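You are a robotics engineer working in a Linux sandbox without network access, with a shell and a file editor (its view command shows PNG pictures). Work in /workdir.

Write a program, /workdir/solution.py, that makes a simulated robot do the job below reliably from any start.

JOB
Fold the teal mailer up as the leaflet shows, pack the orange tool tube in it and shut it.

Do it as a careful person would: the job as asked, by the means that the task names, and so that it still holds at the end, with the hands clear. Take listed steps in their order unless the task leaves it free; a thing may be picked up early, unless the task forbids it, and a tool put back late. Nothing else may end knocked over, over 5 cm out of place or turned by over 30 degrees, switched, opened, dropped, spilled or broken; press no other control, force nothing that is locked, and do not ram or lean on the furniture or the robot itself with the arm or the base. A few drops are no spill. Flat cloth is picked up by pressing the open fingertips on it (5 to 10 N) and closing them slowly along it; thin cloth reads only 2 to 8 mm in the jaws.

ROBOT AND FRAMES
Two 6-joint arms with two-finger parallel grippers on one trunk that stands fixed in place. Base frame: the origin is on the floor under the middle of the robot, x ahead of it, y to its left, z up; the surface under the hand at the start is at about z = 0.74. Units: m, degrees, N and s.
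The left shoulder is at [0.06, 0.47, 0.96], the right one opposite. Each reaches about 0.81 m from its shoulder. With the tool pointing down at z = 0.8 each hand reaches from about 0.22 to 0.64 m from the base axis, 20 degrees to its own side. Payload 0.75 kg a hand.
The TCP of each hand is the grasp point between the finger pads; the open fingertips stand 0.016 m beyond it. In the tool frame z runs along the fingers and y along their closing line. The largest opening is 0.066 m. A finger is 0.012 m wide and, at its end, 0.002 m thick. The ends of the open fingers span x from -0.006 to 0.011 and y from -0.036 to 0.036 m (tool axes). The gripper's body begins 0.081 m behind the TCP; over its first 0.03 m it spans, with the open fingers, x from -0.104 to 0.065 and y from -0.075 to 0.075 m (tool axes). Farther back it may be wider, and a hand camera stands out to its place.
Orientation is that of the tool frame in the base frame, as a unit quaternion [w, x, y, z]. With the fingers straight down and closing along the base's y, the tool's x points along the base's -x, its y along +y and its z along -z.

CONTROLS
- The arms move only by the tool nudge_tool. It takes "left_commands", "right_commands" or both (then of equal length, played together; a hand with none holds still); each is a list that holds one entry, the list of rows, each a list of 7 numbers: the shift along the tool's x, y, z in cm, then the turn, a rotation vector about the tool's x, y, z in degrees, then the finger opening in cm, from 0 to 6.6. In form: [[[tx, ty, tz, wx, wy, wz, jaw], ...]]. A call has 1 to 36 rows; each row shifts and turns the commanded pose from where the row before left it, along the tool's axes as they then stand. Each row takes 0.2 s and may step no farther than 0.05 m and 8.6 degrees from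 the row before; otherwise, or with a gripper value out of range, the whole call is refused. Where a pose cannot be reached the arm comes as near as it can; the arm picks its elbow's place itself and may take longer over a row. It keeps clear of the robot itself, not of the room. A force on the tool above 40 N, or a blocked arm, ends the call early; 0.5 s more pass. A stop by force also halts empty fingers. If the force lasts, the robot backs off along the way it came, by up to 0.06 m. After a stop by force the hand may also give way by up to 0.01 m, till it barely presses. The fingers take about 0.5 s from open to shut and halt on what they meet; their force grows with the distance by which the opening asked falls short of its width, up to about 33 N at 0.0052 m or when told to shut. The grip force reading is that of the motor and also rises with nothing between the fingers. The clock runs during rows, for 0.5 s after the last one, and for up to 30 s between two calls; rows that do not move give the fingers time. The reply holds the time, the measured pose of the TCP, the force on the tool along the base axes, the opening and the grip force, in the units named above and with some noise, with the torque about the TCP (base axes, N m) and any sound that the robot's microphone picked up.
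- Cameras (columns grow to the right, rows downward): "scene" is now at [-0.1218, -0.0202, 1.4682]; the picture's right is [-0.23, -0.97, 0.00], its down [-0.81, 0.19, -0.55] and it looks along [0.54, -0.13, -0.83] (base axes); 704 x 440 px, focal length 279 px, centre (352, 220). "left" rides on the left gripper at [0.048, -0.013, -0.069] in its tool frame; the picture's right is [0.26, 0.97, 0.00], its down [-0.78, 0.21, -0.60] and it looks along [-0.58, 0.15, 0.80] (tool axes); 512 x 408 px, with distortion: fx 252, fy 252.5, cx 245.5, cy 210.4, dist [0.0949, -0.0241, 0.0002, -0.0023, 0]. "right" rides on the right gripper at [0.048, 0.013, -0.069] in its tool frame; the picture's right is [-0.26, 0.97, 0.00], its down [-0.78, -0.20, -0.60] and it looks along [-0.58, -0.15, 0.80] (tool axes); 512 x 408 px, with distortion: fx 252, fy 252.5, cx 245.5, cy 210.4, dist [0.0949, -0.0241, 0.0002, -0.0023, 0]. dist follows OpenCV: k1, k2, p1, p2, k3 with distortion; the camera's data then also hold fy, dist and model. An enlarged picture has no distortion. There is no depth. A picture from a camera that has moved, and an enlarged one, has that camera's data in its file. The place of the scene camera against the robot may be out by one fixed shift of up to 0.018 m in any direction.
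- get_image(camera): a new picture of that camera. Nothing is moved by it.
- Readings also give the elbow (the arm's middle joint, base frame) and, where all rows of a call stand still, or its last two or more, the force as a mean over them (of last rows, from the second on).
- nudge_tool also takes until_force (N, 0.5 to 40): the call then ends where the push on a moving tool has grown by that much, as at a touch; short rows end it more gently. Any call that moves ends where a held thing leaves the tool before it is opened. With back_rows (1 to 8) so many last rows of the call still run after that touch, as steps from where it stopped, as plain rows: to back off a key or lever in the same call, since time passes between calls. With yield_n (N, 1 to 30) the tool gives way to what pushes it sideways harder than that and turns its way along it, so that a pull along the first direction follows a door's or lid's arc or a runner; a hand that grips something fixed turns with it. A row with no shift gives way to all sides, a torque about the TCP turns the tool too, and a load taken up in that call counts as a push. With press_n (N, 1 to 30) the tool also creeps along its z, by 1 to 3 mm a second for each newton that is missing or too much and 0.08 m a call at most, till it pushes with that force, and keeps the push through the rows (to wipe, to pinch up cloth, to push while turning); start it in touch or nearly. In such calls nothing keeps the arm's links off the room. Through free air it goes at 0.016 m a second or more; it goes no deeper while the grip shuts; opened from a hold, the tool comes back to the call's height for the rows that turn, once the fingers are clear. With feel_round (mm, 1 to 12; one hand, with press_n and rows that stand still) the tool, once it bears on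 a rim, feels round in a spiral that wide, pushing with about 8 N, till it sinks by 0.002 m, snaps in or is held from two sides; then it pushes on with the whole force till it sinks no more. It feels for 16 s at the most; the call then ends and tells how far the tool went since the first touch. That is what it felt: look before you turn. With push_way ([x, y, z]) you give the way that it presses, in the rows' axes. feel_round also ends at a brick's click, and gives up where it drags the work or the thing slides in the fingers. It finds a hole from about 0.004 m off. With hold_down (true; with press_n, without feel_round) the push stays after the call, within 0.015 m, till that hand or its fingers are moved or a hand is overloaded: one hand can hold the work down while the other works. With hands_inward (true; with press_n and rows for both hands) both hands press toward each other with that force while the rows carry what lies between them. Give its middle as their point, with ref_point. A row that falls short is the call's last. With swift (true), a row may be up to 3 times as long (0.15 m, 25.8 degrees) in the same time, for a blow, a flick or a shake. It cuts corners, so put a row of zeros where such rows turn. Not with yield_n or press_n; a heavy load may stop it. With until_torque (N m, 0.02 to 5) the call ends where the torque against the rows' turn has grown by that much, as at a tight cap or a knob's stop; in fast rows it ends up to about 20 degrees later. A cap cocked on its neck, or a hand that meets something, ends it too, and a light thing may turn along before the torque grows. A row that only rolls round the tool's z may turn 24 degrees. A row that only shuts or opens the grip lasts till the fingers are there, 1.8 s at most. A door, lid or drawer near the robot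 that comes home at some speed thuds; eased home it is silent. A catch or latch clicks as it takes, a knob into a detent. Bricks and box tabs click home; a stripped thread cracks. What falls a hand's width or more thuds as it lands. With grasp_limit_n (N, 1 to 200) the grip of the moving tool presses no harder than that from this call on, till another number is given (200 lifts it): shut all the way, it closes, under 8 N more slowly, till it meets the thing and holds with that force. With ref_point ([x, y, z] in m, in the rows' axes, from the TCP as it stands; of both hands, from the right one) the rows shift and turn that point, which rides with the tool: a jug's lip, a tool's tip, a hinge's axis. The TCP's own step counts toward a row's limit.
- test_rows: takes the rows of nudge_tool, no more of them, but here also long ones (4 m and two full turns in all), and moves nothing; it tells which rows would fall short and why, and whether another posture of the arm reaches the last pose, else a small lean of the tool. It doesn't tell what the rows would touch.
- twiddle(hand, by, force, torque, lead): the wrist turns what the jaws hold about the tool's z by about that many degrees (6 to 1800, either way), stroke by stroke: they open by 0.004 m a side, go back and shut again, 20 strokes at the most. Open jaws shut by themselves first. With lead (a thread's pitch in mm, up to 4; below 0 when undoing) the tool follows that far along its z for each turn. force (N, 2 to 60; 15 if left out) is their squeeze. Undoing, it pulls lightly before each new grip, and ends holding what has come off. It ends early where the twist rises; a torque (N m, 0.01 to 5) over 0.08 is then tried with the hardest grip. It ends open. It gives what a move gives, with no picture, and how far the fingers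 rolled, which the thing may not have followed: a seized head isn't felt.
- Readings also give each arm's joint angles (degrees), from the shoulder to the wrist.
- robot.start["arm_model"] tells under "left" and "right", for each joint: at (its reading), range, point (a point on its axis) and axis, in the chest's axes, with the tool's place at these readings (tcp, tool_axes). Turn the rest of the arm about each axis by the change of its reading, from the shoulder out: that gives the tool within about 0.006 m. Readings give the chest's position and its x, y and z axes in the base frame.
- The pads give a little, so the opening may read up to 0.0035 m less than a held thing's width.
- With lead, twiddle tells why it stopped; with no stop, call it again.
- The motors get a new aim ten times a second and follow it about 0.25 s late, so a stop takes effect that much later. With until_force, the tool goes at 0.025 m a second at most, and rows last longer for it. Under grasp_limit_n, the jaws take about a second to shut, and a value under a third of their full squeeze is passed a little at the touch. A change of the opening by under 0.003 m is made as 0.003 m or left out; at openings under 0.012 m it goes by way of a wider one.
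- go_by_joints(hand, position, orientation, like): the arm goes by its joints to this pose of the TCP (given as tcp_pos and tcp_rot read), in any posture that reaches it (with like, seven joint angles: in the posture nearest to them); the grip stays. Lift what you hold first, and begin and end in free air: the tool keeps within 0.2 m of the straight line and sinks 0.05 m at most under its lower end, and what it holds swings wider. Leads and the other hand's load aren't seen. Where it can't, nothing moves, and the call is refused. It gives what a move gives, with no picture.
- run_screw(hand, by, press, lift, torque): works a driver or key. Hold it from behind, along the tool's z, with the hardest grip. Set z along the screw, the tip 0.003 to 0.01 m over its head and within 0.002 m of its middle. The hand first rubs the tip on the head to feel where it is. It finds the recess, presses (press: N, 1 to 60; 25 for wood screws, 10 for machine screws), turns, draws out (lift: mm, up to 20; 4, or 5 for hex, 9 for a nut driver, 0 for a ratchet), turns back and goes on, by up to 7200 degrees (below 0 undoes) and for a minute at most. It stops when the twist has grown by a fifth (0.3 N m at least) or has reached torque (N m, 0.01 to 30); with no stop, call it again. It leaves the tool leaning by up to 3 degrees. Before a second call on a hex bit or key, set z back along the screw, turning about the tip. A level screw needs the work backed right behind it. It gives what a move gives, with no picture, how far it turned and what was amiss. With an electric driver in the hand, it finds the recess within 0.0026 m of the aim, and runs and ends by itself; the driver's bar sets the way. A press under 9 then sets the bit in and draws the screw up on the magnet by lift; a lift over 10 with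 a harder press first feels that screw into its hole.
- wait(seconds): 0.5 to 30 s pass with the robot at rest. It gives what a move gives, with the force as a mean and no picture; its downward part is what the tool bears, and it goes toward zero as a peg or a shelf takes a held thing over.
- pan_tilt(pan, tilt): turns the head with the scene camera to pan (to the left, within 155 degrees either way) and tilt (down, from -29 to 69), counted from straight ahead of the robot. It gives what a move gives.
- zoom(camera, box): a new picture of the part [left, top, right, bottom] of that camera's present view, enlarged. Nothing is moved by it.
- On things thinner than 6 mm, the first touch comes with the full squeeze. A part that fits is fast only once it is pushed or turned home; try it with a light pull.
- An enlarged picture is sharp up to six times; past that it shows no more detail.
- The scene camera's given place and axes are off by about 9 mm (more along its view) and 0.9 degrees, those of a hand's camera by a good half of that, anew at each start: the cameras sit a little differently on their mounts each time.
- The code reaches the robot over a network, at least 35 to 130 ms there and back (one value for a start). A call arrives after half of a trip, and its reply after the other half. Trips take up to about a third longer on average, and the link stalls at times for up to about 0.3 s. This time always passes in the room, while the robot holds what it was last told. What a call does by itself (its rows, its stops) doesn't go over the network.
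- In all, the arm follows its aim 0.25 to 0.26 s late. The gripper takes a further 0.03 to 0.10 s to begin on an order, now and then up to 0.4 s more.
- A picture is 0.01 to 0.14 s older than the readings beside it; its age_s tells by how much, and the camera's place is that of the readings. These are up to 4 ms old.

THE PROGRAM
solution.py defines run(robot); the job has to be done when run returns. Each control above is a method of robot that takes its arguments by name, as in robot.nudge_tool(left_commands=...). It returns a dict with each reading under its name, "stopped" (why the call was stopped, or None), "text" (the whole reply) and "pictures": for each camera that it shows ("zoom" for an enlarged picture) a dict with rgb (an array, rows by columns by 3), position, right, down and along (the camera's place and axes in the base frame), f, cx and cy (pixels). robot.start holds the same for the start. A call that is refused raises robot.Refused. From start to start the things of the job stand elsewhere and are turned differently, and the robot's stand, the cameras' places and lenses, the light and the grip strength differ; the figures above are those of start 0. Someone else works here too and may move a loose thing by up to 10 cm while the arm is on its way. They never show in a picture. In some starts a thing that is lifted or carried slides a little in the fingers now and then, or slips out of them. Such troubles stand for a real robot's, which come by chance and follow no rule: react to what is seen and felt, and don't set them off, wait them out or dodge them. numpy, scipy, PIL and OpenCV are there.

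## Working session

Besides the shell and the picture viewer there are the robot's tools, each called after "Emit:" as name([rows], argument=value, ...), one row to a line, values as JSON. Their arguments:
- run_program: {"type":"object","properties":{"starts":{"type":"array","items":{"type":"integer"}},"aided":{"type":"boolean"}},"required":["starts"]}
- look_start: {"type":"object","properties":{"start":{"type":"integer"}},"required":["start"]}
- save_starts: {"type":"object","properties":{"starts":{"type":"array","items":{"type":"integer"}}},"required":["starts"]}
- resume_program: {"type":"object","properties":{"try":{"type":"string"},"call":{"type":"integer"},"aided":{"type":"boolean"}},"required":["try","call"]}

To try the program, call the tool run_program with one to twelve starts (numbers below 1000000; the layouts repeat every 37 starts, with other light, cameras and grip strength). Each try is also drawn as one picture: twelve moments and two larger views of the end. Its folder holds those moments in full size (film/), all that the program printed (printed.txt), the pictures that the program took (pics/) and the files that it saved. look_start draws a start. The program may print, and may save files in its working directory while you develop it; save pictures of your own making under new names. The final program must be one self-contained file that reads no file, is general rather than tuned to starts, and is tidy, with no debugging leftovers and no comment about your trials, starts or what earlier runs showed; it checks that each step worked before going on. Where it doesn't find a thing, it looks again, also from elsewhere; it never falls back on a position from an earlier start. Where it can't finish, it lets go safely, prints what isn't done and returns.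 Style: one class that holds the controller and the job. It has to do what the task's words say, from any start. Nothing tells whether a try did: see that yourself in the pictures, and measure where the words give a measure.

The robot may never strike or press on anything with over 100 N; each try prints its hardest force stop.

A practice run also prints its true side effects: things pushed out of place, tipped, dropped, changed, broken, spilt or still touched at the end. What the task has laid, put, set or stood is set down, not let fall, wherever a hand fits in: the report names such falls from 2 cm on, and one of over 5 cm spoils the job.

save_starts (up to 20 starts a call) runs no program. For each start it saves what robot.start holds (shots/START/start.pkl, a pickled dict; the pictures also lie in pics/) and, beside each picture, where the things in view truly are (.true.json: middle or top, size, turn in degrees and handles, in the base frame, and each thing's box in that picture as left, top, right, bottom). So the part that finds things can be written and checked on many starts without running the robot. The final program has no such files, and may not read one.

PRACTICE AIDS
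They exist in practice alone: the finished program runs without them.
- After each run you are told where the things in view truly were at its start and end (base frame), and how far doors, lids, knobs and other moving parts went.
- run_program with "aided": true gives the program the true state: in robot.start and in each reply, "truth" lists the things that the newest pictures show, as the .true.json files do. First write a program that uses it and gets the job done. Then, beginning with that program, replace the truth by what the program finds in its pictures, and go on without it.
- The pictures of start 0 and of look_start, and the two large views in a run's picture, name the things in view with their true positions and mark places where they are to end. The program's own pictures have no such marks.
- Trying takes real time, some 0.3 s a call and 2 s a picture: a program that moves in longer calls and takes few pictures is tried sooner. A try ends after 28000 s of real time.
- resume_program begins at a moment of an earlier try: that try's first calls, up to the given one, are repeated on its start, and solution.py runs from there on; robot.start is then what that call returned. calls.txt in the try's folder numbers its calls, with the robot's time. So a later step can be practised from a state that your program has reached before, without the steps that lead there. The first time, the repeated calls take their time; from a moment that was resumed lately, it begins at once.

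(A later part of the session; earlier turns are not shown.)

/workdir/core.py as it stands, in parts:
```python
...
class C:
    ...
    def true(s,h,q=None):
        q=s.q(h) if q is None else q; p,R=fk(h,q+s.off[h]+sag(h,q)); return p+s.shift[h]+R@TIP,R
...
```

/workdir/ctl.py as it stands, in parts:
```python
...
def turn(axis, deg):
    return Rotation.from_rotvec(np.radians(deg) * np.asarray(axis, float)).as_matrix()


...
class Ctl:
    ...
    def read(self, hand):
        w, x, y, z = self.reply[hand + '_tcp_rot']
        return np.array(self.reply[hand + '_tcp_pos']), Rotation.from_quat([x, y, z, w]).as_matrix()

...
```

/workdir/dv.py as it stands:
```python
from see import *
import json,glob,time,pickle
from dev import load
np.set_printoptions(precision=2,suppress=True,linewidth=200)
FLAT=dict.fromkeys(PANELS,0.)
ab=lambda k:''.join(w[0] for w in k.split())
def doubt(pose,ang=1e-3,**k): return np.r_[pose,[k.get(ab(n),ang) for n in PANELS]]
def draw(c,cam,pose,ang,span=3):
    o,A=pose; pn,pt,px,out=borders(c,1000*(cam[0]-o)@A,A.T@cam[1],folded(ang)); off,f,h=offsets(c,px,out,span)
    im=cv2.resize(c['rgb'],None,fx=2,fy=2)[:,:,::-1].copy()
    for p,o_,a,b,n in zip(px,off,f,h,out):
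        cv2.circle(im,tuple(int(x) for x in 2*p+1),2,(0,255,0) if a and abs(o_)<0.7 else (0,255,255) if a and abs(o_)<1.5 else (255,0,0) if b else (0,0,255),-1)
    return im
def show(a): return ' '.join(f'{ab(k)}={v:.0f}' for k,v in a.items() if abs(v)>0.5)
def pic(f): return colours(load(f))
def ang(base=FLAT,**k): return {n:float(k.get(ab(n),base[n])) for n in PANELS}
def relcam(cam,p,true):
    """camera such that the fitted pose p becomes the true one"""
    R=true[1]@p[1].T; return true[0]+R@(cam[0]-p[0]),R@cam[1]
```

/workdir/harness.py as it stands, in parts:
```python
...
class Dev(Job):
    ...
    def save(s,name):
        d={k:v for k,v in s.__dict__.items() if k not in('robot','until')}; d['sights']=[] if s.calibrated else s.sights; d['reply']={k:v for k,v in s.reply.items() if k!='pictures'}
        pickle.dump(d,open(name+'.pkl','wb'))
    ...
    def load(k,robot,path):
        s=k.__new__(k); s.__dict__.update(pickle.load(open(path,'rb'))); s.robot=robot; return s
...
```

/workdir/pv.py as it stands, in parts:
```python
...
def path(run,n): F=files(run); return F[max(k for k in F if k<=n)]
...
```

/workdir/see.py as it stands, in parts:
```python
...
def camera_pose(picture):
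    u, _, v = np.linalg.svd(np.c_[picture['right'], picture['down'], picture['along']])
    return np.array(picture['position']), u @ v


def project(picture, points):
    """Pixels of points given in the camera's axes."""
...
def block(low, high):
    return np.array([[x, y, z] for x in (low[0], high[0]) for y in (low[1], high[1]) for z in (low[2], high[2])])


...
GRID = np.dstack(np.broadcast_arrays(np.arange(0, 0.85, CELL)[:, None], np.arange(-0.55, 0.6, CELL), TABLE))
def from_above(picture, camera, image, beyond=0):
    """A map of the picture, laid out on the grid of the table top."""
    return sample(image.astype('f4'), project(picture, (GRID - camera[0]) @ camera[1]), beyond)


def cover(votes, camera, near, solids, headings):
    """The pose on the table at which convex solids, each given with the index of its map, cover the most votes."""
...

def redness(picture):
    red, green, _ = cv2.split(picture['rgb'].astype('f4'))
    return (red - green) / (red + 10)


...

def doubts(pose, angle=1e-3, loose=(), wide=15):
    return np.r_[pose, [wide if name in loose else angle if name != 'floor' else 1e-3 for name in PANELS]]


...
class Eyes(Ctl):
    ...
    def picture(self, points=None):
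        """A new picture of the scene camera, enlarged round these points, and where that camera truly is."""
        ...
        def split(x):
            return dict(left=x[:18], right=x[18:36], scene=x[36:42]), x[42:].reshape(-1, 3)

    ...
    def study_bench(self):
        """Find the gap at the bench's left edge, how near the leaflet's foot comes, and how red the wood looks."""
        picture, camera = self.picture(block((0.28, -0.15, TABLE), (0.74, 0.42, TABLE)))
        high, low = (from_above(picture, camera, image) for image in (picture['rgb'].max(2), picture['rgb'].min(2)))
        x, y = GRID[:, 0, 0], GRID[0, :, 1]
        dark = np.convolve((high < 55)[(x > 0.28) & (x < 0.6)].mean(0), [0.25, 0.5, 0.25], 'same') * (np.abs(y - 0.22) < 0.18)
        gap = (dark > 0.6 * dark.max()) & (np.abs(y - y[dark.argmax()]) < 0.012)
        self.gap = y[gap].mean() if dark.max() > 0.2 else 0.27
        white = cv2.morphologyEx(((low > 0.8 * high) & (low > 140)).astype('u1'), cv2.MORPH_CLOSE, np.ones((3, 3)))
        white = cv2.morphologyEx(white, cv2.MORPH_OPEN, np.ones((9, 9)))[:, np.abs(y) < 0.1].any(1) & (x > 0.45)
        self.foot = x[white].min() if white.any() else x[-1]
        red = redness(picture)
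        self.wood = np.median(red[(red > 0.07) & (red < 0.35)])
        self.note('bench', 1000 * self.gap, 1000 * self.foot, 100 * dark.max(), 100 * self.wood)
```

```bash
cd /workdir && cat job.py harness.py v10.py pv.py
```

```text
from ops import *


class Job(Ops):
    def __init__(self, robot):
        self.robot, self.reply = robot, robot.start
        self.fault = dict(left=np.zeros(18), right=np.zeros(18), scene=np.zeros(6))
        self.sights, self.places, self.wide, self.pan = [], [], None, None
        self.jaw = {h: self.width(h) for h in SIDE}
        self.sent, self.goal, self.push, self.drift, self.trim = {}, {}, {}, {}, {}
        self.origin, self.axes, self.angles = np.array([0.3, 0, TABLE]), np.eye(3), dict(FLAT)
        self.end = 1      # -1 mirrors the waypoints from the back of the mailer to its front
        self.tube = self.gap = self.foot = self.wood = self.parking = None
        self.calibrated = self.packed = False
        self.tries = Counter()
        self.resync()

    # ------------------------------------------------------------- the job

    def survey(self):
        for hand in SIDE:
            self.jump(hand, self.home(hand, REST))
        self.find_mailer(range(-180, 180, 5))
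        self.calibrate((WIDE_VIEWS, UPRIGHT))
        self.study_bench()
        self.parking = np.array([0.49, min(self.gap + 0.24, 0.41), TABLE])

    def refine(self):
        self.calibrate((WIDE_VIEWS + CLOSE_VIEWS, UPRIGHT), (FLIPPED_VIEWS, -UPRIGHT))
        self.calibrated = True

    def lane(self, edge, least):
        """The y nearest the middle at which a finger prying at this edge keeps off the gap in the bench."""
        return min((y for y in np.arange(least, 0.1, 0.002) if not -0.016 < self.gap - y - edge < 0.025), key=abs)

    def placing(self, x, y, slack=1):
        """The step that slides the mailer to this place, or None if it lies there."""
        if (np.abs(self.misplaced(x, y)) > slack * np.array([10, 6, 3])).any():
            return 'slide the mailer', lambda: self.slide(x, y), ()

    def next_step(self):
        """What to do next, going by the last look: its name, its action and the creases that it may move."""
        angles = self.angles
        if not self.packed:
            self.find_tube()
            u, v, _ = np.abs(1000 * (self.tube[0] - self.origin) @ self.axes)
            self.packed = all(map(self.latched, SIDE)) and u < 45 and v < 30
            if not self.packed and np.linalg.norm(self.tube[0] - self.parking) > 0.03:
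                return 'put the tube aside', self.park_tube, ()
        for end, x in (('back', np.clip(self.foot - 0.285, 0.28, 0.345)), ('front', 0.42)):
            if angles[end + ' wall'] < 72:
                return (self.placing(x, self.lane(0.144, -0.03)) or (not self.calibrated and ('measure the arms', self.refine, ()))
                        or (f'raise the {end} wall', lambda: self.fold_wall(end), (end + ' wall', f'left {end} ear', f'right {end} ear')))
        home = 0.385, self.lane(0.2065, max(self.gap - 0.27, 0))
        for hand, end in product(SIDE, ENDS):
            wall, ear = end + ' wall', f'{hand} {end} ear'
            if angles[ear] < 80 and angles[hand + ' outer'] < 25:
                name = f'ease the {wall} for the {ear}'
                if not 79 < angles[wall] < 88.5 and self.tries[name] < 3:
                    to = 95 + 10 * self.tries[name] if angles[wall] < 84 else 78 - 12 * self.tries[name]
                    return self.placing(*home, 1.5) or (name, lambda: self.nudge_wall(end, to), (wall,))
                return self.placing(*home, 1.5) or (f'fold the {ear}', lambda: self.fold_ear(hand, end), (ear,))
        for hand in SIDE:
            if not self.latched(hand):
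                for end in ENDS:
                    name = f'bring the {end} wall upright'
                    if angles[end + ' wall'] < 83.5 and self.tries[name] < 2:
                        return name, lambda: self.nudge_wall(end, 97 + 10 * self.tries[name]), (end + ' wall',)
                return (self.placing(*home, 1 if hand == 'left' else 2)
                        or (f'fold the {hand} side', lambda: self.fold_side(hand), (hand,)))
        for hand in SIDE:
            if angles[hand + ' wing'] < 85 and angles['lid'] < 20:
                return self.placing(*home, 2.5) or (f'fold the {hand} wing', lambda: self.fold_wing(hand), (hand + ' wing',))
        if not self.packed:
            return self.placing(*home, 2.5) or ('pack the tube', self.pack_tube, ())
        if angles['lid'] < 84:
            return self.placing(*home, 2.5) or ('shut the lid', self.shut_lid, ('lid', 'tuck'))

    def work(self):
        while step := self.next_step():
            name, act, creases = step
            self.tries[name] += 1
            self.note('STEP ' + name)
            if self.tries[name] > (16 if name == 'slide the mailer' else 5):
                raise RuntimeError(f'could not {name}')
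            try:
                act()
            except (RuntimeError, self.robot.Refused) as trouble:
                print(f'While trying to {name}: {trouble}')
                self.back_off()
            self.end = 1
            self.look(*creases)
            self.note('DONE')


def run(robot):
    job = Job(robot)
    try:
        job.survey()
        job.work()
        print('The mailer is folded, packed and shut.')
    except (RuntimeError, robot.Refused) as trouble:
        print(f'The job is not finished: {trouble}.')
        job.back_off()
import sys,pickle,os,time,traceback; sys.path.insert(0,'/workdir')
import numpy as np
from job import *
import job,ops,see
np.set_printoptions(precision=3,suppress=True,linewidth=200)
ab=lambda k:''.join(w[0] for w in k.split())
def mine(n):
    n=n.replace('teal mailer ','')
    for a,b in(('outer wall','outer'),('wall top','top'),('inner wall','inner'),('lid wing','wing'),('tuck flap','tuck')): n=n.replace(a,b)
    return n
class Spy:
    """counts calls, keeps the last truth"""
    def __init__(s,robot,n=0): s.r=robot; s.start=robot.start; s.Refused=robot.Refused; s.n=n; s.T={}; s.pics=0; s.heard=''; s.t=0; s.log=open('log.txt','a',buffering=1); s.top=0
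    def __getattr__(s,name):
        f=getattr(s.r,name)
        def call(**k):
            try: r=f(**k)
            except s.Refused as e: s.log.write(f'REFUSED {name} {e}\n'); raise
            finally: s.n+=1
            s.t=r.get('t',s.t)
            if r.get('pictures'): s.T={mine(t['name']):t for t in r.get('truth',[])}; s.pics+=1
            s.heard+=''.join(' '+l for l in r.get('text','').split('\n') if l.startswith('heard'))
            if r.get('stopped'): s.log.write(f"STOP #{s.n} {r['stopped'][:150]}\n")
            return r
        return call
class Dev(Job):
    mock=False; qh=None; shots=True; until=None; only=None; view={}
    def out(s,t):
        if s.mock: print(t)
        else: s.robot.log.write(f'#{s.robot.n} {s.robot.t:.0f}s {t}{s.robot.heard}\n'); s.robot.heard=''
    def truth(s): return {mine(t['name']):t for t in s.robot.reply()['truth']} if s.mock else s.robot.T
    def offs(s,origin,axes):
        m=s.truth().get('teal mailer')
        return f" M{(1000*axes.T@(np.array(m['centre'])-origin)-[0,0,1.5]).round().astype(int)} {(m['yaw']+90-heading_of(axes)+180)%360-180:.0f} t{m['tilt']}" if m else ''
    def seen(s,best):
        T=s.truth(); A=best[1]; t=f"look {1000*best[0][0][0]:.0f} {1000*best[0][0][1]:.0f} {heading_of(best[0][1]):.0f} sh{share(best):.2f} n{sum(best[2].values()):.0f}"+s.offs(*best[0])+' |'
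        for n in PANELS:
            tr=T.get(n,{}).get('now')
            if abs(A[n])>4 or tr is not None and abs(tr)>4: t+=f" {ab(n)}={A[n]:.0f}"+(f"({tr:.0f})" if tr is not None and abs(tr-A[n])>1.5 else '' if tr is not None else '?')
        s.out(t)
    def note(s,tag,*a,shot=0):
        if tag.startswith('STEP') and s.until and s.until(s,tag[5:]): raise StopIteration
        if tag=='DONE':
            if not s.mock: s.save(f'c{s.robot.n}')
            return
        if s.only and tag not in s.only and not tag.startswith('STEP'): return
        t=f"{tag} {' '.join(f'{x:.1f}' for x in a)}"
        if tag=='tube':
            x=s.truth().get('orange tool tube')
            if x: t+=f" true {1000*x['centre'][0]:.0f} {1000*x['centre'][1]:.0f} {x['yaw']:.0f} z{1000*x['centre'][2]-740:.0f} t{x['tilt']}"
        if shot and s.shots or s.mock:
            if not s.mock:
                tips=[s.true_tip(h)[0] for h in SIDE]; P=[s.origin+s.axes@c for c in block((-.06,-.09,0),(.06,.09,.05))]+[p+d for p in tips if np.linalg.norm(p-s.origin)<0.42 and p[2]<0.97 for d in block([-.03]*3,[.03]*3)]
                s.picture(np.array(P))
            t+=' | '+' '.join(f"{ab(k)}={x['now']:.0f}" for k,x in sorted(s.truth().items()) if k in PANELS and abs(x.get('now',0))>2.5)+' |'+s.offs(s.origin,s.axes)
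        for h in SIDE:
            if s.goal[h][0][2]>0.97 or abs(s.goal[h][0][1])>0.33 or tag in('tube','adjust','bench'): continue
            e=1000*s.axes.T@(s.true_tip(h)[0]-s.goal[h][0])
            if np.linalg.norm(e)>3.5: t+=f' {h[0]}err{e.round().astype(int)}'
        if s.mock:
            t+=' '+s.robot.report()+(' '+str(np.degrees(s.goal[s.qh][2]).round().astype(int)) if s.qh else '')
            if shot: s.robot.shot(tag,**s.view)
        s.out(t)
    def save(s,name):
        d={k:v for k,v in s.__dict__.items() if k not in('robot','until')}; d['sights']=[] if s.calibrated else s.sights; d['reply']={k:v for k,v in s.reply.items() if k!='pictures'}
        pickle.dump(d,open(name+'.pkl','wb'))
    @classmethod
    def load(k,robot,path):
        s=k.__new__(k); s.__dict__.update(pickle.load(open(path,'rb'))); s.robot=robot; return s
def go(robot,state=None,until=None,shots=True,before=None):
    """whole job, or from a saved state 'runs/NNN_startX/cN'"""
    r=Spy(robot,int(state.split('/c')[-1]) if state else 0); s=Dev.load(r,f'/workdir/{state}.pkl') if state else Dev(r); s.until=until; s.shots=shots
    try:
        if not state: s.survey(); s.note('DONE')
        if before: before(s)
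        s.work(); print('FINISHED',r.t)
    except StopIteration: print('until',r.n)
    except (RuntimeError,robot.Refused) as e: print('FAILED',e); s.back_off()
    print({k:v for k,v in s.tries.items() if v>1})
class MockDev(Dev):
    mock=True; DROOP=0
    def look(s,*c,**k):
        T=s.truth(); t=T['teal mailer']; s.origin=np.array([*t['centre'][:2],0.74]); s.axes=turn(Z,t['yaw']+90); s.angles.update({k:x['now'] for k,x in T.items() if 'now' in x})
    def spot_tube(s,near,lifted=0):
        t=s.truth()['orange tool tube']; return (np.array([*t['centre'][:2],0.74]),turn(Z,t['yaw'])),True
    def find_tube(s): s.tube=s.spot_tube(0)[0]
def mocked(view={},gap=0.218,foot=0.62,**kw):
    import mock
    r=mock.Mock(foot=foot,**kw); s=MockDev(r); s.view=view; s.gap=gap; s.foot=foot; s.parking=np.array([0.49,min(gap+.24,.41),.74]); s.calibrated=True
    for h in SIDE: s.jump(h,s.home(h,REST))
    s.look(); s.find_tube(); return s
def clearance(s,h,way,ang={},skip=(),near=None,other=True):
    """least gap (mm) of the hand at a waypoint to the things of the surrogate"""
    import mujoco
    r=s.robot; m=r.m
    if not hasattr(r,'d2'): r.d2=mujoco.MjData(m)
    d=r.d2; d.qpos[:]=r.d.qpos
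    try: q=s.solve(h,way[0],way[1],np.array([0,.5,1.3,0,1.5,0]) if near is None else near)
    except RuntimeError: return -99,'reach',None
    d.qpos[r.ai[h]:r.ai[h]+8]=[*q,way[2]/2000,way[2]/2000]
    for n,i in zip(r.N,r.qa):
        for k in(n,n.split(' ',1)[-1]):
            if k in ang: d.qpos[i]=np.radians(ang[k])
    mujoco.mj_kinematics(m,d); best=(40,'')
    for g in r.G[h]:
        for o in r.O+(r.G[OTHER[h]] if other else []):
            if 'finger' in r.names[g] and r.names[o] in skip: continue
            if r.names[o]!='table' and np.linalg.norm(d.geom_xpos[g]-d.geom_xpos[o])>m.geom_rbound[g]+m.geom_rbound[o]+0.04: continue
            e=1000*mujoco.mj_geomDistance(m,d,g,o,0.04,None)
            if 'finger' in r.names[g]: e=e*3+6
            if e<best[0] and e not in(0,6): best=(e,r.names[g].split()[1]+'|'+r.names[o])
    return round(best[0]),best[1],np.degrees(q).round().astype(int)
def leans(s,h,cases,azs,tilts,rolls,jaw=0,finger=0,n=6,skip=('floor',),other=False):
    res=[]
    for az in azs:
      for tilt in tilts:
        for roll in rolls:
            c=min((clearance(s,h,s.at(h,p,lean(az,tilt,roll),jaw,finger=finger),ang,skip,other=other) for p,ang in cases),key=lambda c:c[0])
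            if c[2] is not None and abs(c[2][[3,5]]).max()<160 and abs(c[2][4])>20 and c[2][2]>45: res.append((c[0],az,tilt,roll,c[1],c[2]))
    res.sort(key=lambda r:-r[0])
    for r in res[:n]: print('  ',*r)
def best(s,h,cases,x0,jaw=0,finger=0,skip=('floor','table'),flip=False,n=250,sig=(12,4,15),other=False,q5=18):
    """local random search of (az,tilt,roll)"""
    rng=np.random.default_rng(0); near=np.array([0,.5,1.3,0,-20 if flip else 20,0])
    def f(x):
        c=min((clearance(s,h,s.at(h,p,lean(*x),jaw,finger=finger),ang,skip,near,other) for p,ang in cases),key=lambda c:c[0])
        if c[2] is None: return (-99,'',None)
        return (c[0]-max(0,abs(c[2][[3,5]]).max()-155)-2*max(0,q5-abs(c[2][4])),*c[1:])
    x=np.array(x0,float); b=f(x)
    for i in range(n):
        y=(x+rng.normal(size=3)*sig*rng.choice([.3,1,2])).round(); c=f(y)
        if c[0]>=b[0]: x,b=y,c
    print('  ',b[0],x.astype(int),*b[1:]); return x
from dv import *
import pv
for run,n,near in(('057_start2',36,(.49,.41)),('057_start2',21,(.43,.12)),('057_start4',21,(.58,0)),('057_start4',24,(.58,0)),('057_start2',42,(.67,-.08)),('057_start2',44,(.59,-.52))):
    p=pic(pv.path(run,n)); w=redness(pic(pv.path(run,19))); wood=np.median(w[(w>.07)&(w<.35)]); r=search_tube(p,camera_pose(p),np.array([*near,.74]),range(0,360,6),0,wood); print(run,n,round(float(wood),2),r[0][0],round(float(r[1]),2))
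o=[]
for st in range(20):
    p=pic(f'shots/{st}/pics/000_scene.png'); w=redness(p); wood=np.median(w[(w>.07)&(w<.35)]); T=json.load(open(glob.glob(f'shots/{st}/pics/*scene*.true.json')[0])); T=T if isinstance(T,list) else T['things']; t=[x for x in T if 'tube' in x['name']][0]
    r=search_tube(p,camera_pose(p),np.array([.5,.12,.74]),range(0,360,12),0,wood); o.append(f"{st}:{1000*np.linalg.norm(r[0][0][:2]-t['centre'][:2]):.0f}mm/{r[1]:.2f}")
print(*o)
"""pv.py COLS SCALE run:call,call,... -> m.png (pictures by call number; last picture at or before that call)"""
import sys,glob,os
from PIL import Image,ImageDraw
def files(run):
    d=glob.glob(f'/workdir/runs/{run}*')[0]; C=[l.split() for l in open(d+'/calls.txt')]
    N=[int(c[0]) for c in C if c[3] in('zoom','get_image')]
    F=sorted(f for f in glob.glob(d+'/pics/*.png') if not os.path.basename(f).startswith('000'))
    if len(F)>len(N):
        Z=[f for f in F if 'zoom' in f]; NZ=[int(c[0]) for c in C if c[3]=='zoom']; return dict(zip(NZ[-len(Z):],Z))
    return dict(zip(N[-len(F):],F))
def path(run,n): F=files(run); return F[max(k for k in F if k<=n)]
if __name__=='__main__':
    cols,sc=int(sys.argv[1]),float(sys.argv[2]); L=[]
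    for a in sys.argv[3:]:
        run,ns=a.split(':')
        for n in ns.split(','):
            i=Image.open(path(run,int(n))).convert('RGB'); i=i.resize((int(704*sc),int(440*sc)),Image.LANCZOS); d=ImageDraw.Draw(i); d.rectangle([0,0,110,11],fill=(0,0,0)); d.text((2,0),f'{run} {n}',fill=(255,255,0)); L.append(i)
    w,h=L[0].size; W=Image.new('RGB',(w*cols,h*-(-len(L)//cols)))
    for k,i in enumerate(L): W.paste(i,(k%cols*w,k//cols*h))
    W.save('/workdir/m.png')
```

```bash
cd /workdir && cat dv.py && cat solution.py && ls runs | tail -8
```

```text
from see import *
import json,glob,time,pickle
from dev import load
np.set_printoptions(precision=2,suppress=True,linewidth=200)
FLAT=dict.fromkeys(PANELS,0.)
ab=lambda k:''.join(w[0] for w in k.split())
def doubt(pose,ang=1e-3,**k): return np.r_[pose,[k.get(ab(n),ang) for n in PANELS]]
def draw(c,cam,pose,ang,span=3):
    o,A=pose; pn,pt,px,out=borders(c,1000*(cam[0]-o)@A,A.T@cam[1],folded(ang)); off,f,h=offsets(c,px,out,span)
    im=cv2.resize(c['rgb'],None,fx=2,fy=2)[:,:,::-1].copy()
    for p,o_,a,b,n in zip(px,off,f,h,out):
        cv2.circle(im,tuple(int(x) for x in 2*p+1),2,(0,255,0) if a and abs(o_)<0.7 else (0,255,255) if a and abs(o_)<1.5 else (255,0,0) if b else (0,0,255),-1)
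    return im
def show(a): return ' '.join(f'{ab(k)}={v:.0f}' for k,v in a.items() if abs(v)>0.5)
def pic(f): return colours(load(f))
def ang(base=FLAT,**k): return {n:float(k.get(ab(n),base[n])) for n in PANELS}
def relcam(cam,p,true):
    """camera such that the fitted pose p becomes the true one"""
    R=true[1]@p[1].T; return true[0]+R@(cam[0]-p[0]),R@cam[1]
import sys; sys.path.insert(0,'/workdir')
from harness import *
def run(robot):
    go(robot)
055_start3
055_start4
055_start5
056_start1
057_start1
057_start2
057_start4
057_start7
```

```bash
cd /workdir && cat > v11.py <<'E'
from dv import *
from PIL import Image
L=[]
for st in (6,9,13,2,4,10):
    p=pic(f'shots/{st}/pics/000_scene.png'); T=json.load(open(glob.glob(f'shots/{st}/pics/*scene*.true.json')[0])); T=T if isinstance(T,list) else T['things']; t=[x for x in T if 'tube' in x['name']][0]
    c=camera_pose(p); px=project(p,(np.array(t['centre'])-c[0])@c[1]).astype(int)
    crop=p['rgb'][max(px[1]-40,0):px[1]+40,px[0]-60:px[0]+60]; L.append(np.array(Image.fromarray(crop).resize((480,320),Image.BICUBIC)))
Image.fromarray(np.vstack([np.hstack(L[:3]),np.hstack(L[3:])])).save('m.png')
E
OMP_NUM_THREADS=1 python v11.py
```

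```text
(no output)
```

View /workdir/m.png

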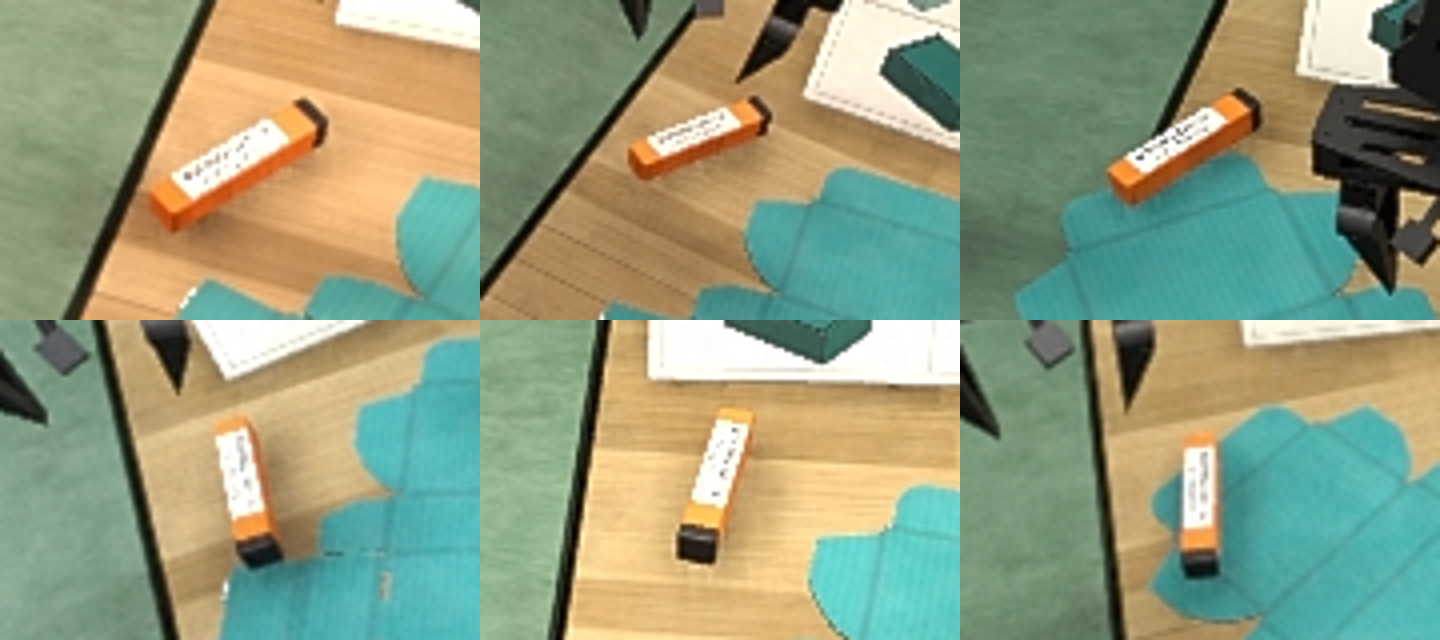

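```bash
cd /workdir && cat > v11.py <<'E'
from dv import *
for st in range(20):
    p=pic(f'shots/{st}/pics/000_scene.png'); T=json.load(open(glob.glob(f'shots/{st}/pics/*scene*.true.json')[0])); T=T if isinstance(T,list) else T['things']; t=[x for x in T if 'tube' in x['name']][0]
    c=camera_pose(p); r,g,b=[from_above(p,c,p['rgb'][...,k]) for k in range(3)]
    red=(r-g)/(r+10); sat=(r-b)/(r+10); f=red+sat
    d=(GRID-t['centre'])@turn(Z,t['yaw']); near=(abs(d[...,0])<.085)&(abs(d[...,1])<.04)
    reg=(GRID[...,0]>.28)&(GRID[...,0]<.74)&(GRID[...,1]>-.15)&(GRID[...,1]<.42)&(sat>.2)&(red>0.04)
    o=f'{st:2d}'
    for n,x in(('red',red),('sat',sat),('sum',f)):
        w=np.percentile(x[reg&~near],[50,90,99]); k=np.sort(x[near])[::-1]; o+=f' | {n} wood {w} tube {k[[20,80,140]]}'
    print(o)
E
OMP_NUM_THREADS=1 python v11.py
```

```text
 0 | red wood [0.15 0.16 0.17] tube [0.49 0.43 0.37] | sat wood [0.42 0.45 0.54] tube [0.83 0.72 0.66] | sum wood [0.57 0.61 0.65] tube [1.31 1.15 1.01]
 1 | red wood [0.16 0.17 0.24] tube [0.55 0.52 0.48] | sat wood [0.44 0.48 0.63] tube [0.88 0.82 0.8 ] | sum wood [0.6  0.66 0.86] tube [1.42 1.34 1.26]
 2 | red wood [0.13 0.15 0.16] tube [0.37 0.33 0.28] | sat wood [0.36 0.42 0.48] tube [0.69 0.58 0.53] | sum wood [0.49 0.57 0.62] tube [1.07 0.9  0.81]
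 3 | red wood [0.18 0.21 0.23] tube [0.48 0.4  0.38] | sat wood [0.43 0.48 0.53] tube [0.75 0.71 0.64] | sum wood [0.62 0.68 0.75] tube [1.22 1.12 1.03]
 4 | red wood [0.16 0.18 0.22] tube [0.3  0.25 0.22] | sat wood [0.42 0.47 0.59] tube [0.63 0.57 0.54] | sum wood [0.58 0.65 0.79] tube [0.91 0.81 0.76]
 5 | red wood [0.15 0.17 0.32] tube [0.47 0.35 0.28] | sat wood [0.39 0.44 0.61] tube [0.78 0.63 0.5 ] | sum wood [0.54 0.6  0.92] tube [1.24 0.98 0.78]
 6 | red wood [0.23 0.24 0.27] tube [0.56 0.53 0.48] | sat wood [0.48 0.52 0.61] tube [0.86 0.83 0.76] | sum wood [0.71 0.76 0.88] tube [1.42 1.35 1.24]
 7 | red wood [0.13 0.14 0.24] tube [0.48 0.26 0.22] | sat wood [0.34 0.38 0.5 ] tube [0.8  0.55 0.43] | sum wood [0.47 0.52 0.74] tube [1.28 0.81 0.64]
 8 | red wood [0.15 0.17 0.27] tube [0.53 0.4  0.35] | sat wood [0.38 0.42 0.54] tube [0.85 0.7  0.65] | sum wood [0.53 0.59 0.79] tube [1.39 1.09 1.01]
 9 | red wood [0.19 0.22 0.35] tube [0.55 0.53 0.49] | sat wood [0.45 0.49 0.66] tube [0.86 0.82 0.77] | sum wood [0.64 0.7  1.  ] tube [1.41 1.35 1.27]
10 | red wood [0.15 0.17 0.19] tube [0.33 0.28 0.21] | sat wood [0.42 0.46 0.58] tube [0.64 0.54 0.44] | sum wood [0.58 0.62 0.74] tube [0.97 0.82 0.62]
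11 | red wood [0.16 0.19 0.3 ] tube [0.54 0.39 0.34] | sat wood [0.41 0.46 0.61] tube [0.85 0.7  0.61] | sum wood [0.57 0.64 0.88] tube [1.39 1.09 0.94]
12 | red wood [0.16 0.18 0.19] tube [0.49 0.31 0.27] | sat wood [0.42 0.47 0.54] tube [0.82 0.61 0.56] | sum wood [0.58 0.65 0.7 ] tube [1.3  0.92 0.83]
13 | red wood [0.14 0.17 0.3 ] tube [0.52 0.5  0.47] | sat wood [0.4  0.45 0.63] tube [0.85 0.82 0.78] | sum wood [0.54 0.63 0.94] tube [1.38 1.31 1.26]
14 | red wood [0.13 0.16 0.28] tube [0.5  0.44 0.37] | sat wood [0.32 0.37 0.54] tube [0.81 0.7  0.65] | sum wood [0.45 0.52 0.79] tube [1.31 1.11 1.03]
15 | red wood [0.14 0.15 0.3 ] tube [0.42 0.34 0.24] | sat wood [0.36 0.39 0.59] tube [0.74 0.57 0.45] | sum wood [0.49 0.55 0.88] tube [1.17 0.9  0.69]
16 | red wood [0.17 0.18 0.21] tube [0.53 0.47 0.45] | sat wood [0.44 0.48 0.61] tube [0.86 0.78 0.75] | sum wood [0.61 0.66 0.8 ] tube [1.39 1.26 1.2 ]
17 | red wood [0.14 0.16 0.18] tube [0.49 0.43 0.37] | sat wood [0.4  0.44 0.53] tube [0.84 0.74 0.67] | sum wood [0.54 0.6  0.68] tube [1.33 1.16 1.03]
18 | red wood [0.15 0.17 0.26] tube [0.52 0.42 0.36] | sat wood [0.39 0.44 0.64] tube [0.85 0.71 0.64] | sum wood [0.54 0.61 0.89] tube [1.36 1.13 1.  ]
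19 | red wood [0.14 0.16 0.19] tube [0.53 0.52 0.51] | sat wood [0.34 0.39 0.44] tube [0.84 0.82 0.8 ] | sum wood [0.48 0.55 0.62] tube [1.37 1.34 1.31]
```

```bash
cd /workdir && python - <<'E'
s=open('see.py').read()
a=s.index('def redness(picture):'); b=s.index('def doubts(')
s=s[:a]+'''def warmth(picture):
    red, green, blue = cv2.split(picture['rgb'].astype('f4'))
    return (2 * red - green - blue) / (red + 10)


def search_tube(picture, camera, near, headings, lifted, wood):
    """The pose at which the tube best covers what is more orange than the wood or is white, and its cap what is black."""
    hue, strength, light = cv2.split(cv2.cvtColor(picture['rgb'].astype('f4') / 255, cv2.COLOR_RGB2HSV))
    warm = from_above(picture, camera, np.maximum(warmth(picture) * (np.abs(hue - 26) < 13) * (light > 0.3), wood + 0.05), wood)
    orange = np.clip((cv2.morphologyEx(warm, cv2.MORPH_TOPHAT, np.ones((19, 19))) - 0.07) / 0.08, 0, 1)
    white, black = (from_above(picture, camera, image) for image in ((strength < 0.25) & (light > 0.5), light < 0.3))
    body, cap = block((-65, -13, 0), (52, 13, 26)) + lifted * Z, block((52, -13, 0), (65, 13, 27)) + lifted * Z
    return cover([1.6 * orange + 0.7 * white - 0.6, black - 0.5], camera, near, [(0, body), (1, cap)], headings)


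'''+s[b:]
s=s.replace('''        red = redness(picture)
        self.wood = np.median(red[(red > 0.07) & (red < 0.35)])
''','''        warm = from_above(picture, camera, warmth(picture))[(x > 0.28) & (x < 0.7)][:, (y > -0.15) & (y < self.gap)]
        self.wood = np.median(warm[warm > 0.3])
''')
open('see.py','w').write(s)
E
cat > v10.py <<'E'
from dv import *
import pv
def level(p):
    x,y=GRID[:,0,0],GRID[0,:,1]; w=from_above(p,camera_pose(p),warmth(p))[(x>.28)&(x<.7)][:,(y>-.15)&(y<.2)]; return np.median(w[w>.3])
for run,n,near in(('057_start2',36,(.49,.41)),('057_start2',21,(.43,.12)),('057_start4',21,(.58,0)),('057_start4',24,(.58,0)),('057_start2',42,(.67,-.08)),('057_start2',44,(.59,-.52)),('057_start1',21,(.5,.12)),('057_start7',21,(.5,.12))):
    p=pic(pv.path(run,n)); wood=level(pic(pv.path(run,19))); r=search_tube(p,camera_pose(p),np.array([*near,.74]),range(0,360,6),0,wood); print(run,n,round(float(wood),2),r[0][0],round(float(r[1]),2))
o=[]
for st in range(20):
    p=pic(f'shots/{st}/pics/000_scene.png'); wood=level(p); T=json.load(open(glob.glob(f'shots/{st}/pics/*scene*.true.json')[0])); T=T if isinstance(T,list) else T['things']; t=[x for x in T if 'tube' in x['name']][0]
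    r=search_tube(p,camera_pose(p),np.array([.5,.12,.74]),range(0,360,12),0,wood)
    c=camera_pose(p); px=project(p,(np.array(t['centre'])-c[0])@c[1]).astype(int); p['rgb']=p['rgb'].copy(); p['rgb'][max(px[1]-30,0):px[1]+30,px[0]-30:px[0]+30]=(60,120,90)
    n=search_tube(p,camera_pose(p),np.array([.5,.12,.74]),range(0,360,12),0,wood)
    o.append(f"{st}:{1000*np.linalg.norm(r[0][0][:2]-t['centre'][:2]):.0f}mm/{r[1]:.2f}/{n[1]:.2f}")
print(*o)
E
OMP_NUM_THREADS=1 python v10.py
```

```text
057_start2 36 0.54 [0.49 0.4  0.74] 0.29
057_start2 21 0.54 [0.42 0.12 0.74] 0.3
057_start4 21 0.61 [0.58 0.01 0.74] 0.34
057_start4 24 0.61 [0.66 0.17 0.74] 0.01
057_start2 42 0.54 [ 0.63 -0.1   0.74] 0.06
057_start2 44 0.54 [ 0.59 -0.52  0.74] 0.12
057_start1 21 0.62 [0.48 0.24 0.74] 0.49
057_start7 21 0.48 [0.54 0.21 0.74] 0.37
0:13mm/0.44/0.18 1:13mm/0.52/0.18 2:14mm/0.32/0.14 3:14mm/0.28/0.12 4:228mm/0.10/0.10 5:27mm/0.25/0.14 6:3mm/0.36/0.14 7:29mm/0.20/0.13 8:16mm/0.44/0.14 9:36mm/0.53/0.12 10:488mm/0.14/0.14 11:15mm/0.37/0.14 12:235mm/0.11/0.11 13:28mm/0.54/0.15 14:25mm/0.48/0.09 15:13mm/0.36/0.08 16:4mm/0.47/0.14 17:19mm/0.52/0.18 18:21mm/0.42/0.18 19:16mm/0.50/0.10
```

```bash
cd /workdir && python - <<'E'
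s=open('see.py').read()
a=s.index('    """The pose at which the tube best'); b=s.index('def doubts(')
s=s[:a]+'''    """The pose at which the tube's body best covers what is more orange than the wood, its label white and its cap black."""
    hue, strength, light = cv2.split(cv2.cvtColor(picture['rgb'].astype('f4') / 255, cv2.COLOR_RGB2HSV))
    warm = from_above(picture, camera, np.maximum(warmth(picture) * (np.abs(hue - 26) < 13) * (light > 0.3), wood + 0.05), wood)
    orange = np.clip((cv2.morphologyEx(warm, cv2.MORPH_TOPHAT, np.ones((19, 19))) - 0.05) / 0.08, 0, 1)
    white, black = (from_above(picture, camera, image) for image in ((strength < 0.25) & (light > 0.35), light < 0.3))
    solids = block((-65, -13, 0), (52, 13, 26)), block((-46, -11, 26), (33, 11, 27)), block((52, -13, 0), (65, 13, 27))
    return cover([orange - 0.3 * white, 0.7 * np.maximum(white, orange), black], camera, near,
                 [(kind, solid + lifted * Z) for kind, solid in enumerate(solids)], headings)


'''+s[b:]
open('see.py','w').write(s)
E
OMP_NUM_THREADS=1 python v10.py; OMP_NUM_THREADS=1 python pv.py 3 0.6 057_start2:36,21 057_start4:21 057_start1:21 057_start7:21 057_start2:44
```

```text
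057_start2 36 0.54 [0.49 0.4  0.74] 0.66
057_start2 21 0.54 [0.43 0.12 0.74] 0.67
057_start4 21 0.61 [0.58 0.01 0.74] 0.7
057_start4 24 0.61 [0.68 0.18 0.74] 0.41
057_start2 42 0.54 [ 0.67 -0.03  0.74] 0.45
057_start2 44 0.54 [ 0.55 -0.46  0.74] 0.33
057_start1 21 0.62 [0.48 0.25 0.74] 0.74
057_start7 21 0.48 [0.54 0.21 0.74] 0.7
0:11mm/0.70/0.49 1:14mm/0.75/0.48 2:9mm/0.68/0.51 3:11mm/0.60/0.49 4:3mm/0.53/0.32 5:24mm/0.59/0.49 6:7mm/0.68/0.51 7:22mm/0.59/0.49 8:16mm/0.74/0.49 9:39mm/0.76/0.54 10:21mm/0.45/0.49 11:15mm/0.71/0.51 12:6mm/0.53/0.46 13:28mm/0.75/0.51 14:23mm/0.74/0.50 15:13mm/0.72/0.49 16:6mm/0.72/0.52 17:17mm/0.74/0.51 18:23mm/0.70/0.49 19:15mm/0.76/0.52
```

View /workdir/m.png

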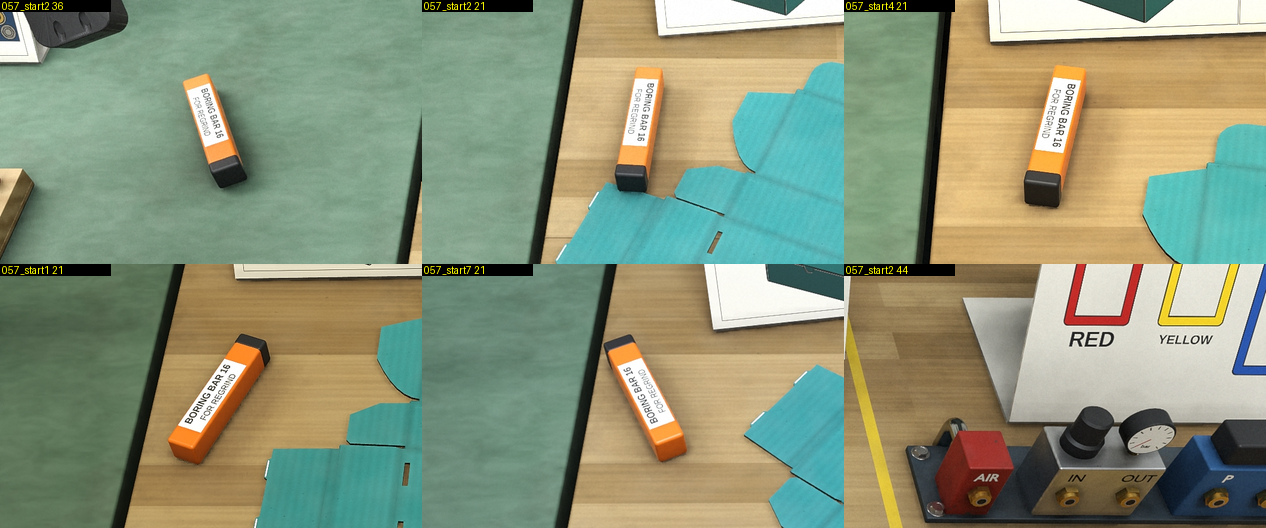

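```bash
cd /workdir && sed -i 's/block((-46, -11, 26), (33, 11, 27))/block((-40, -12, 26), (32, 12, 27))/; s/\[orange - 0.3 \* white, 0.7 \* np.maximum(white, orange), black\]/[orange - 0.2 * white, 0.25 * np.maximum(white, orange), 0.7 * black]/' see.py && OMP_NUM_THREADS=1 python v10.py
```

```text
057_start2 36 0.54 [0.49 0.4  0.74] 0.37
057_start2 21 0.54 [0.43 0.12 0.74] 0.44
057_start4 21 0.61 [0.58 0.01 0.74] 0.46
057_start4 24 0.61 [0.58 0.01 0.74] 0.23
057_start2 42 0.54 [ 0.66 -0.03  0.74] 0.21
057_start2 44 0.54 [ 0.46 -0.5   0.74] 0.18
057_start1 21 0.62 [0.48 0.25 0.74] 0.57
057_start7 21 0.48 [0.54 0.21 0.74] 0.49
0:11mm/0.53/0.28 1:14mm/0.59/0.22 2:8mm/0.40/0.23 3:11mm/0.44/0.22 4:3mm/0.34/0.22 5:24mm/0.43/0.21 6:5mm/0.53/0.17 7:21mm/0.38/0.22 8:16mm/0.56/0.20 9:39mm/0.59/0.22 10:539mm/0.26/0.26 11:15mm/0.50/0.22 12:6mm/0.38/0.25 13:28mm/0.59/0.25 14:20mm/0.51/0.20 15:16mm/0.51/0.21 16:6mm/0.54/0.21 17:17mm/0.53/0.21 18:23mm/0.52/0.25 19:15mm/0.62/0.19
```

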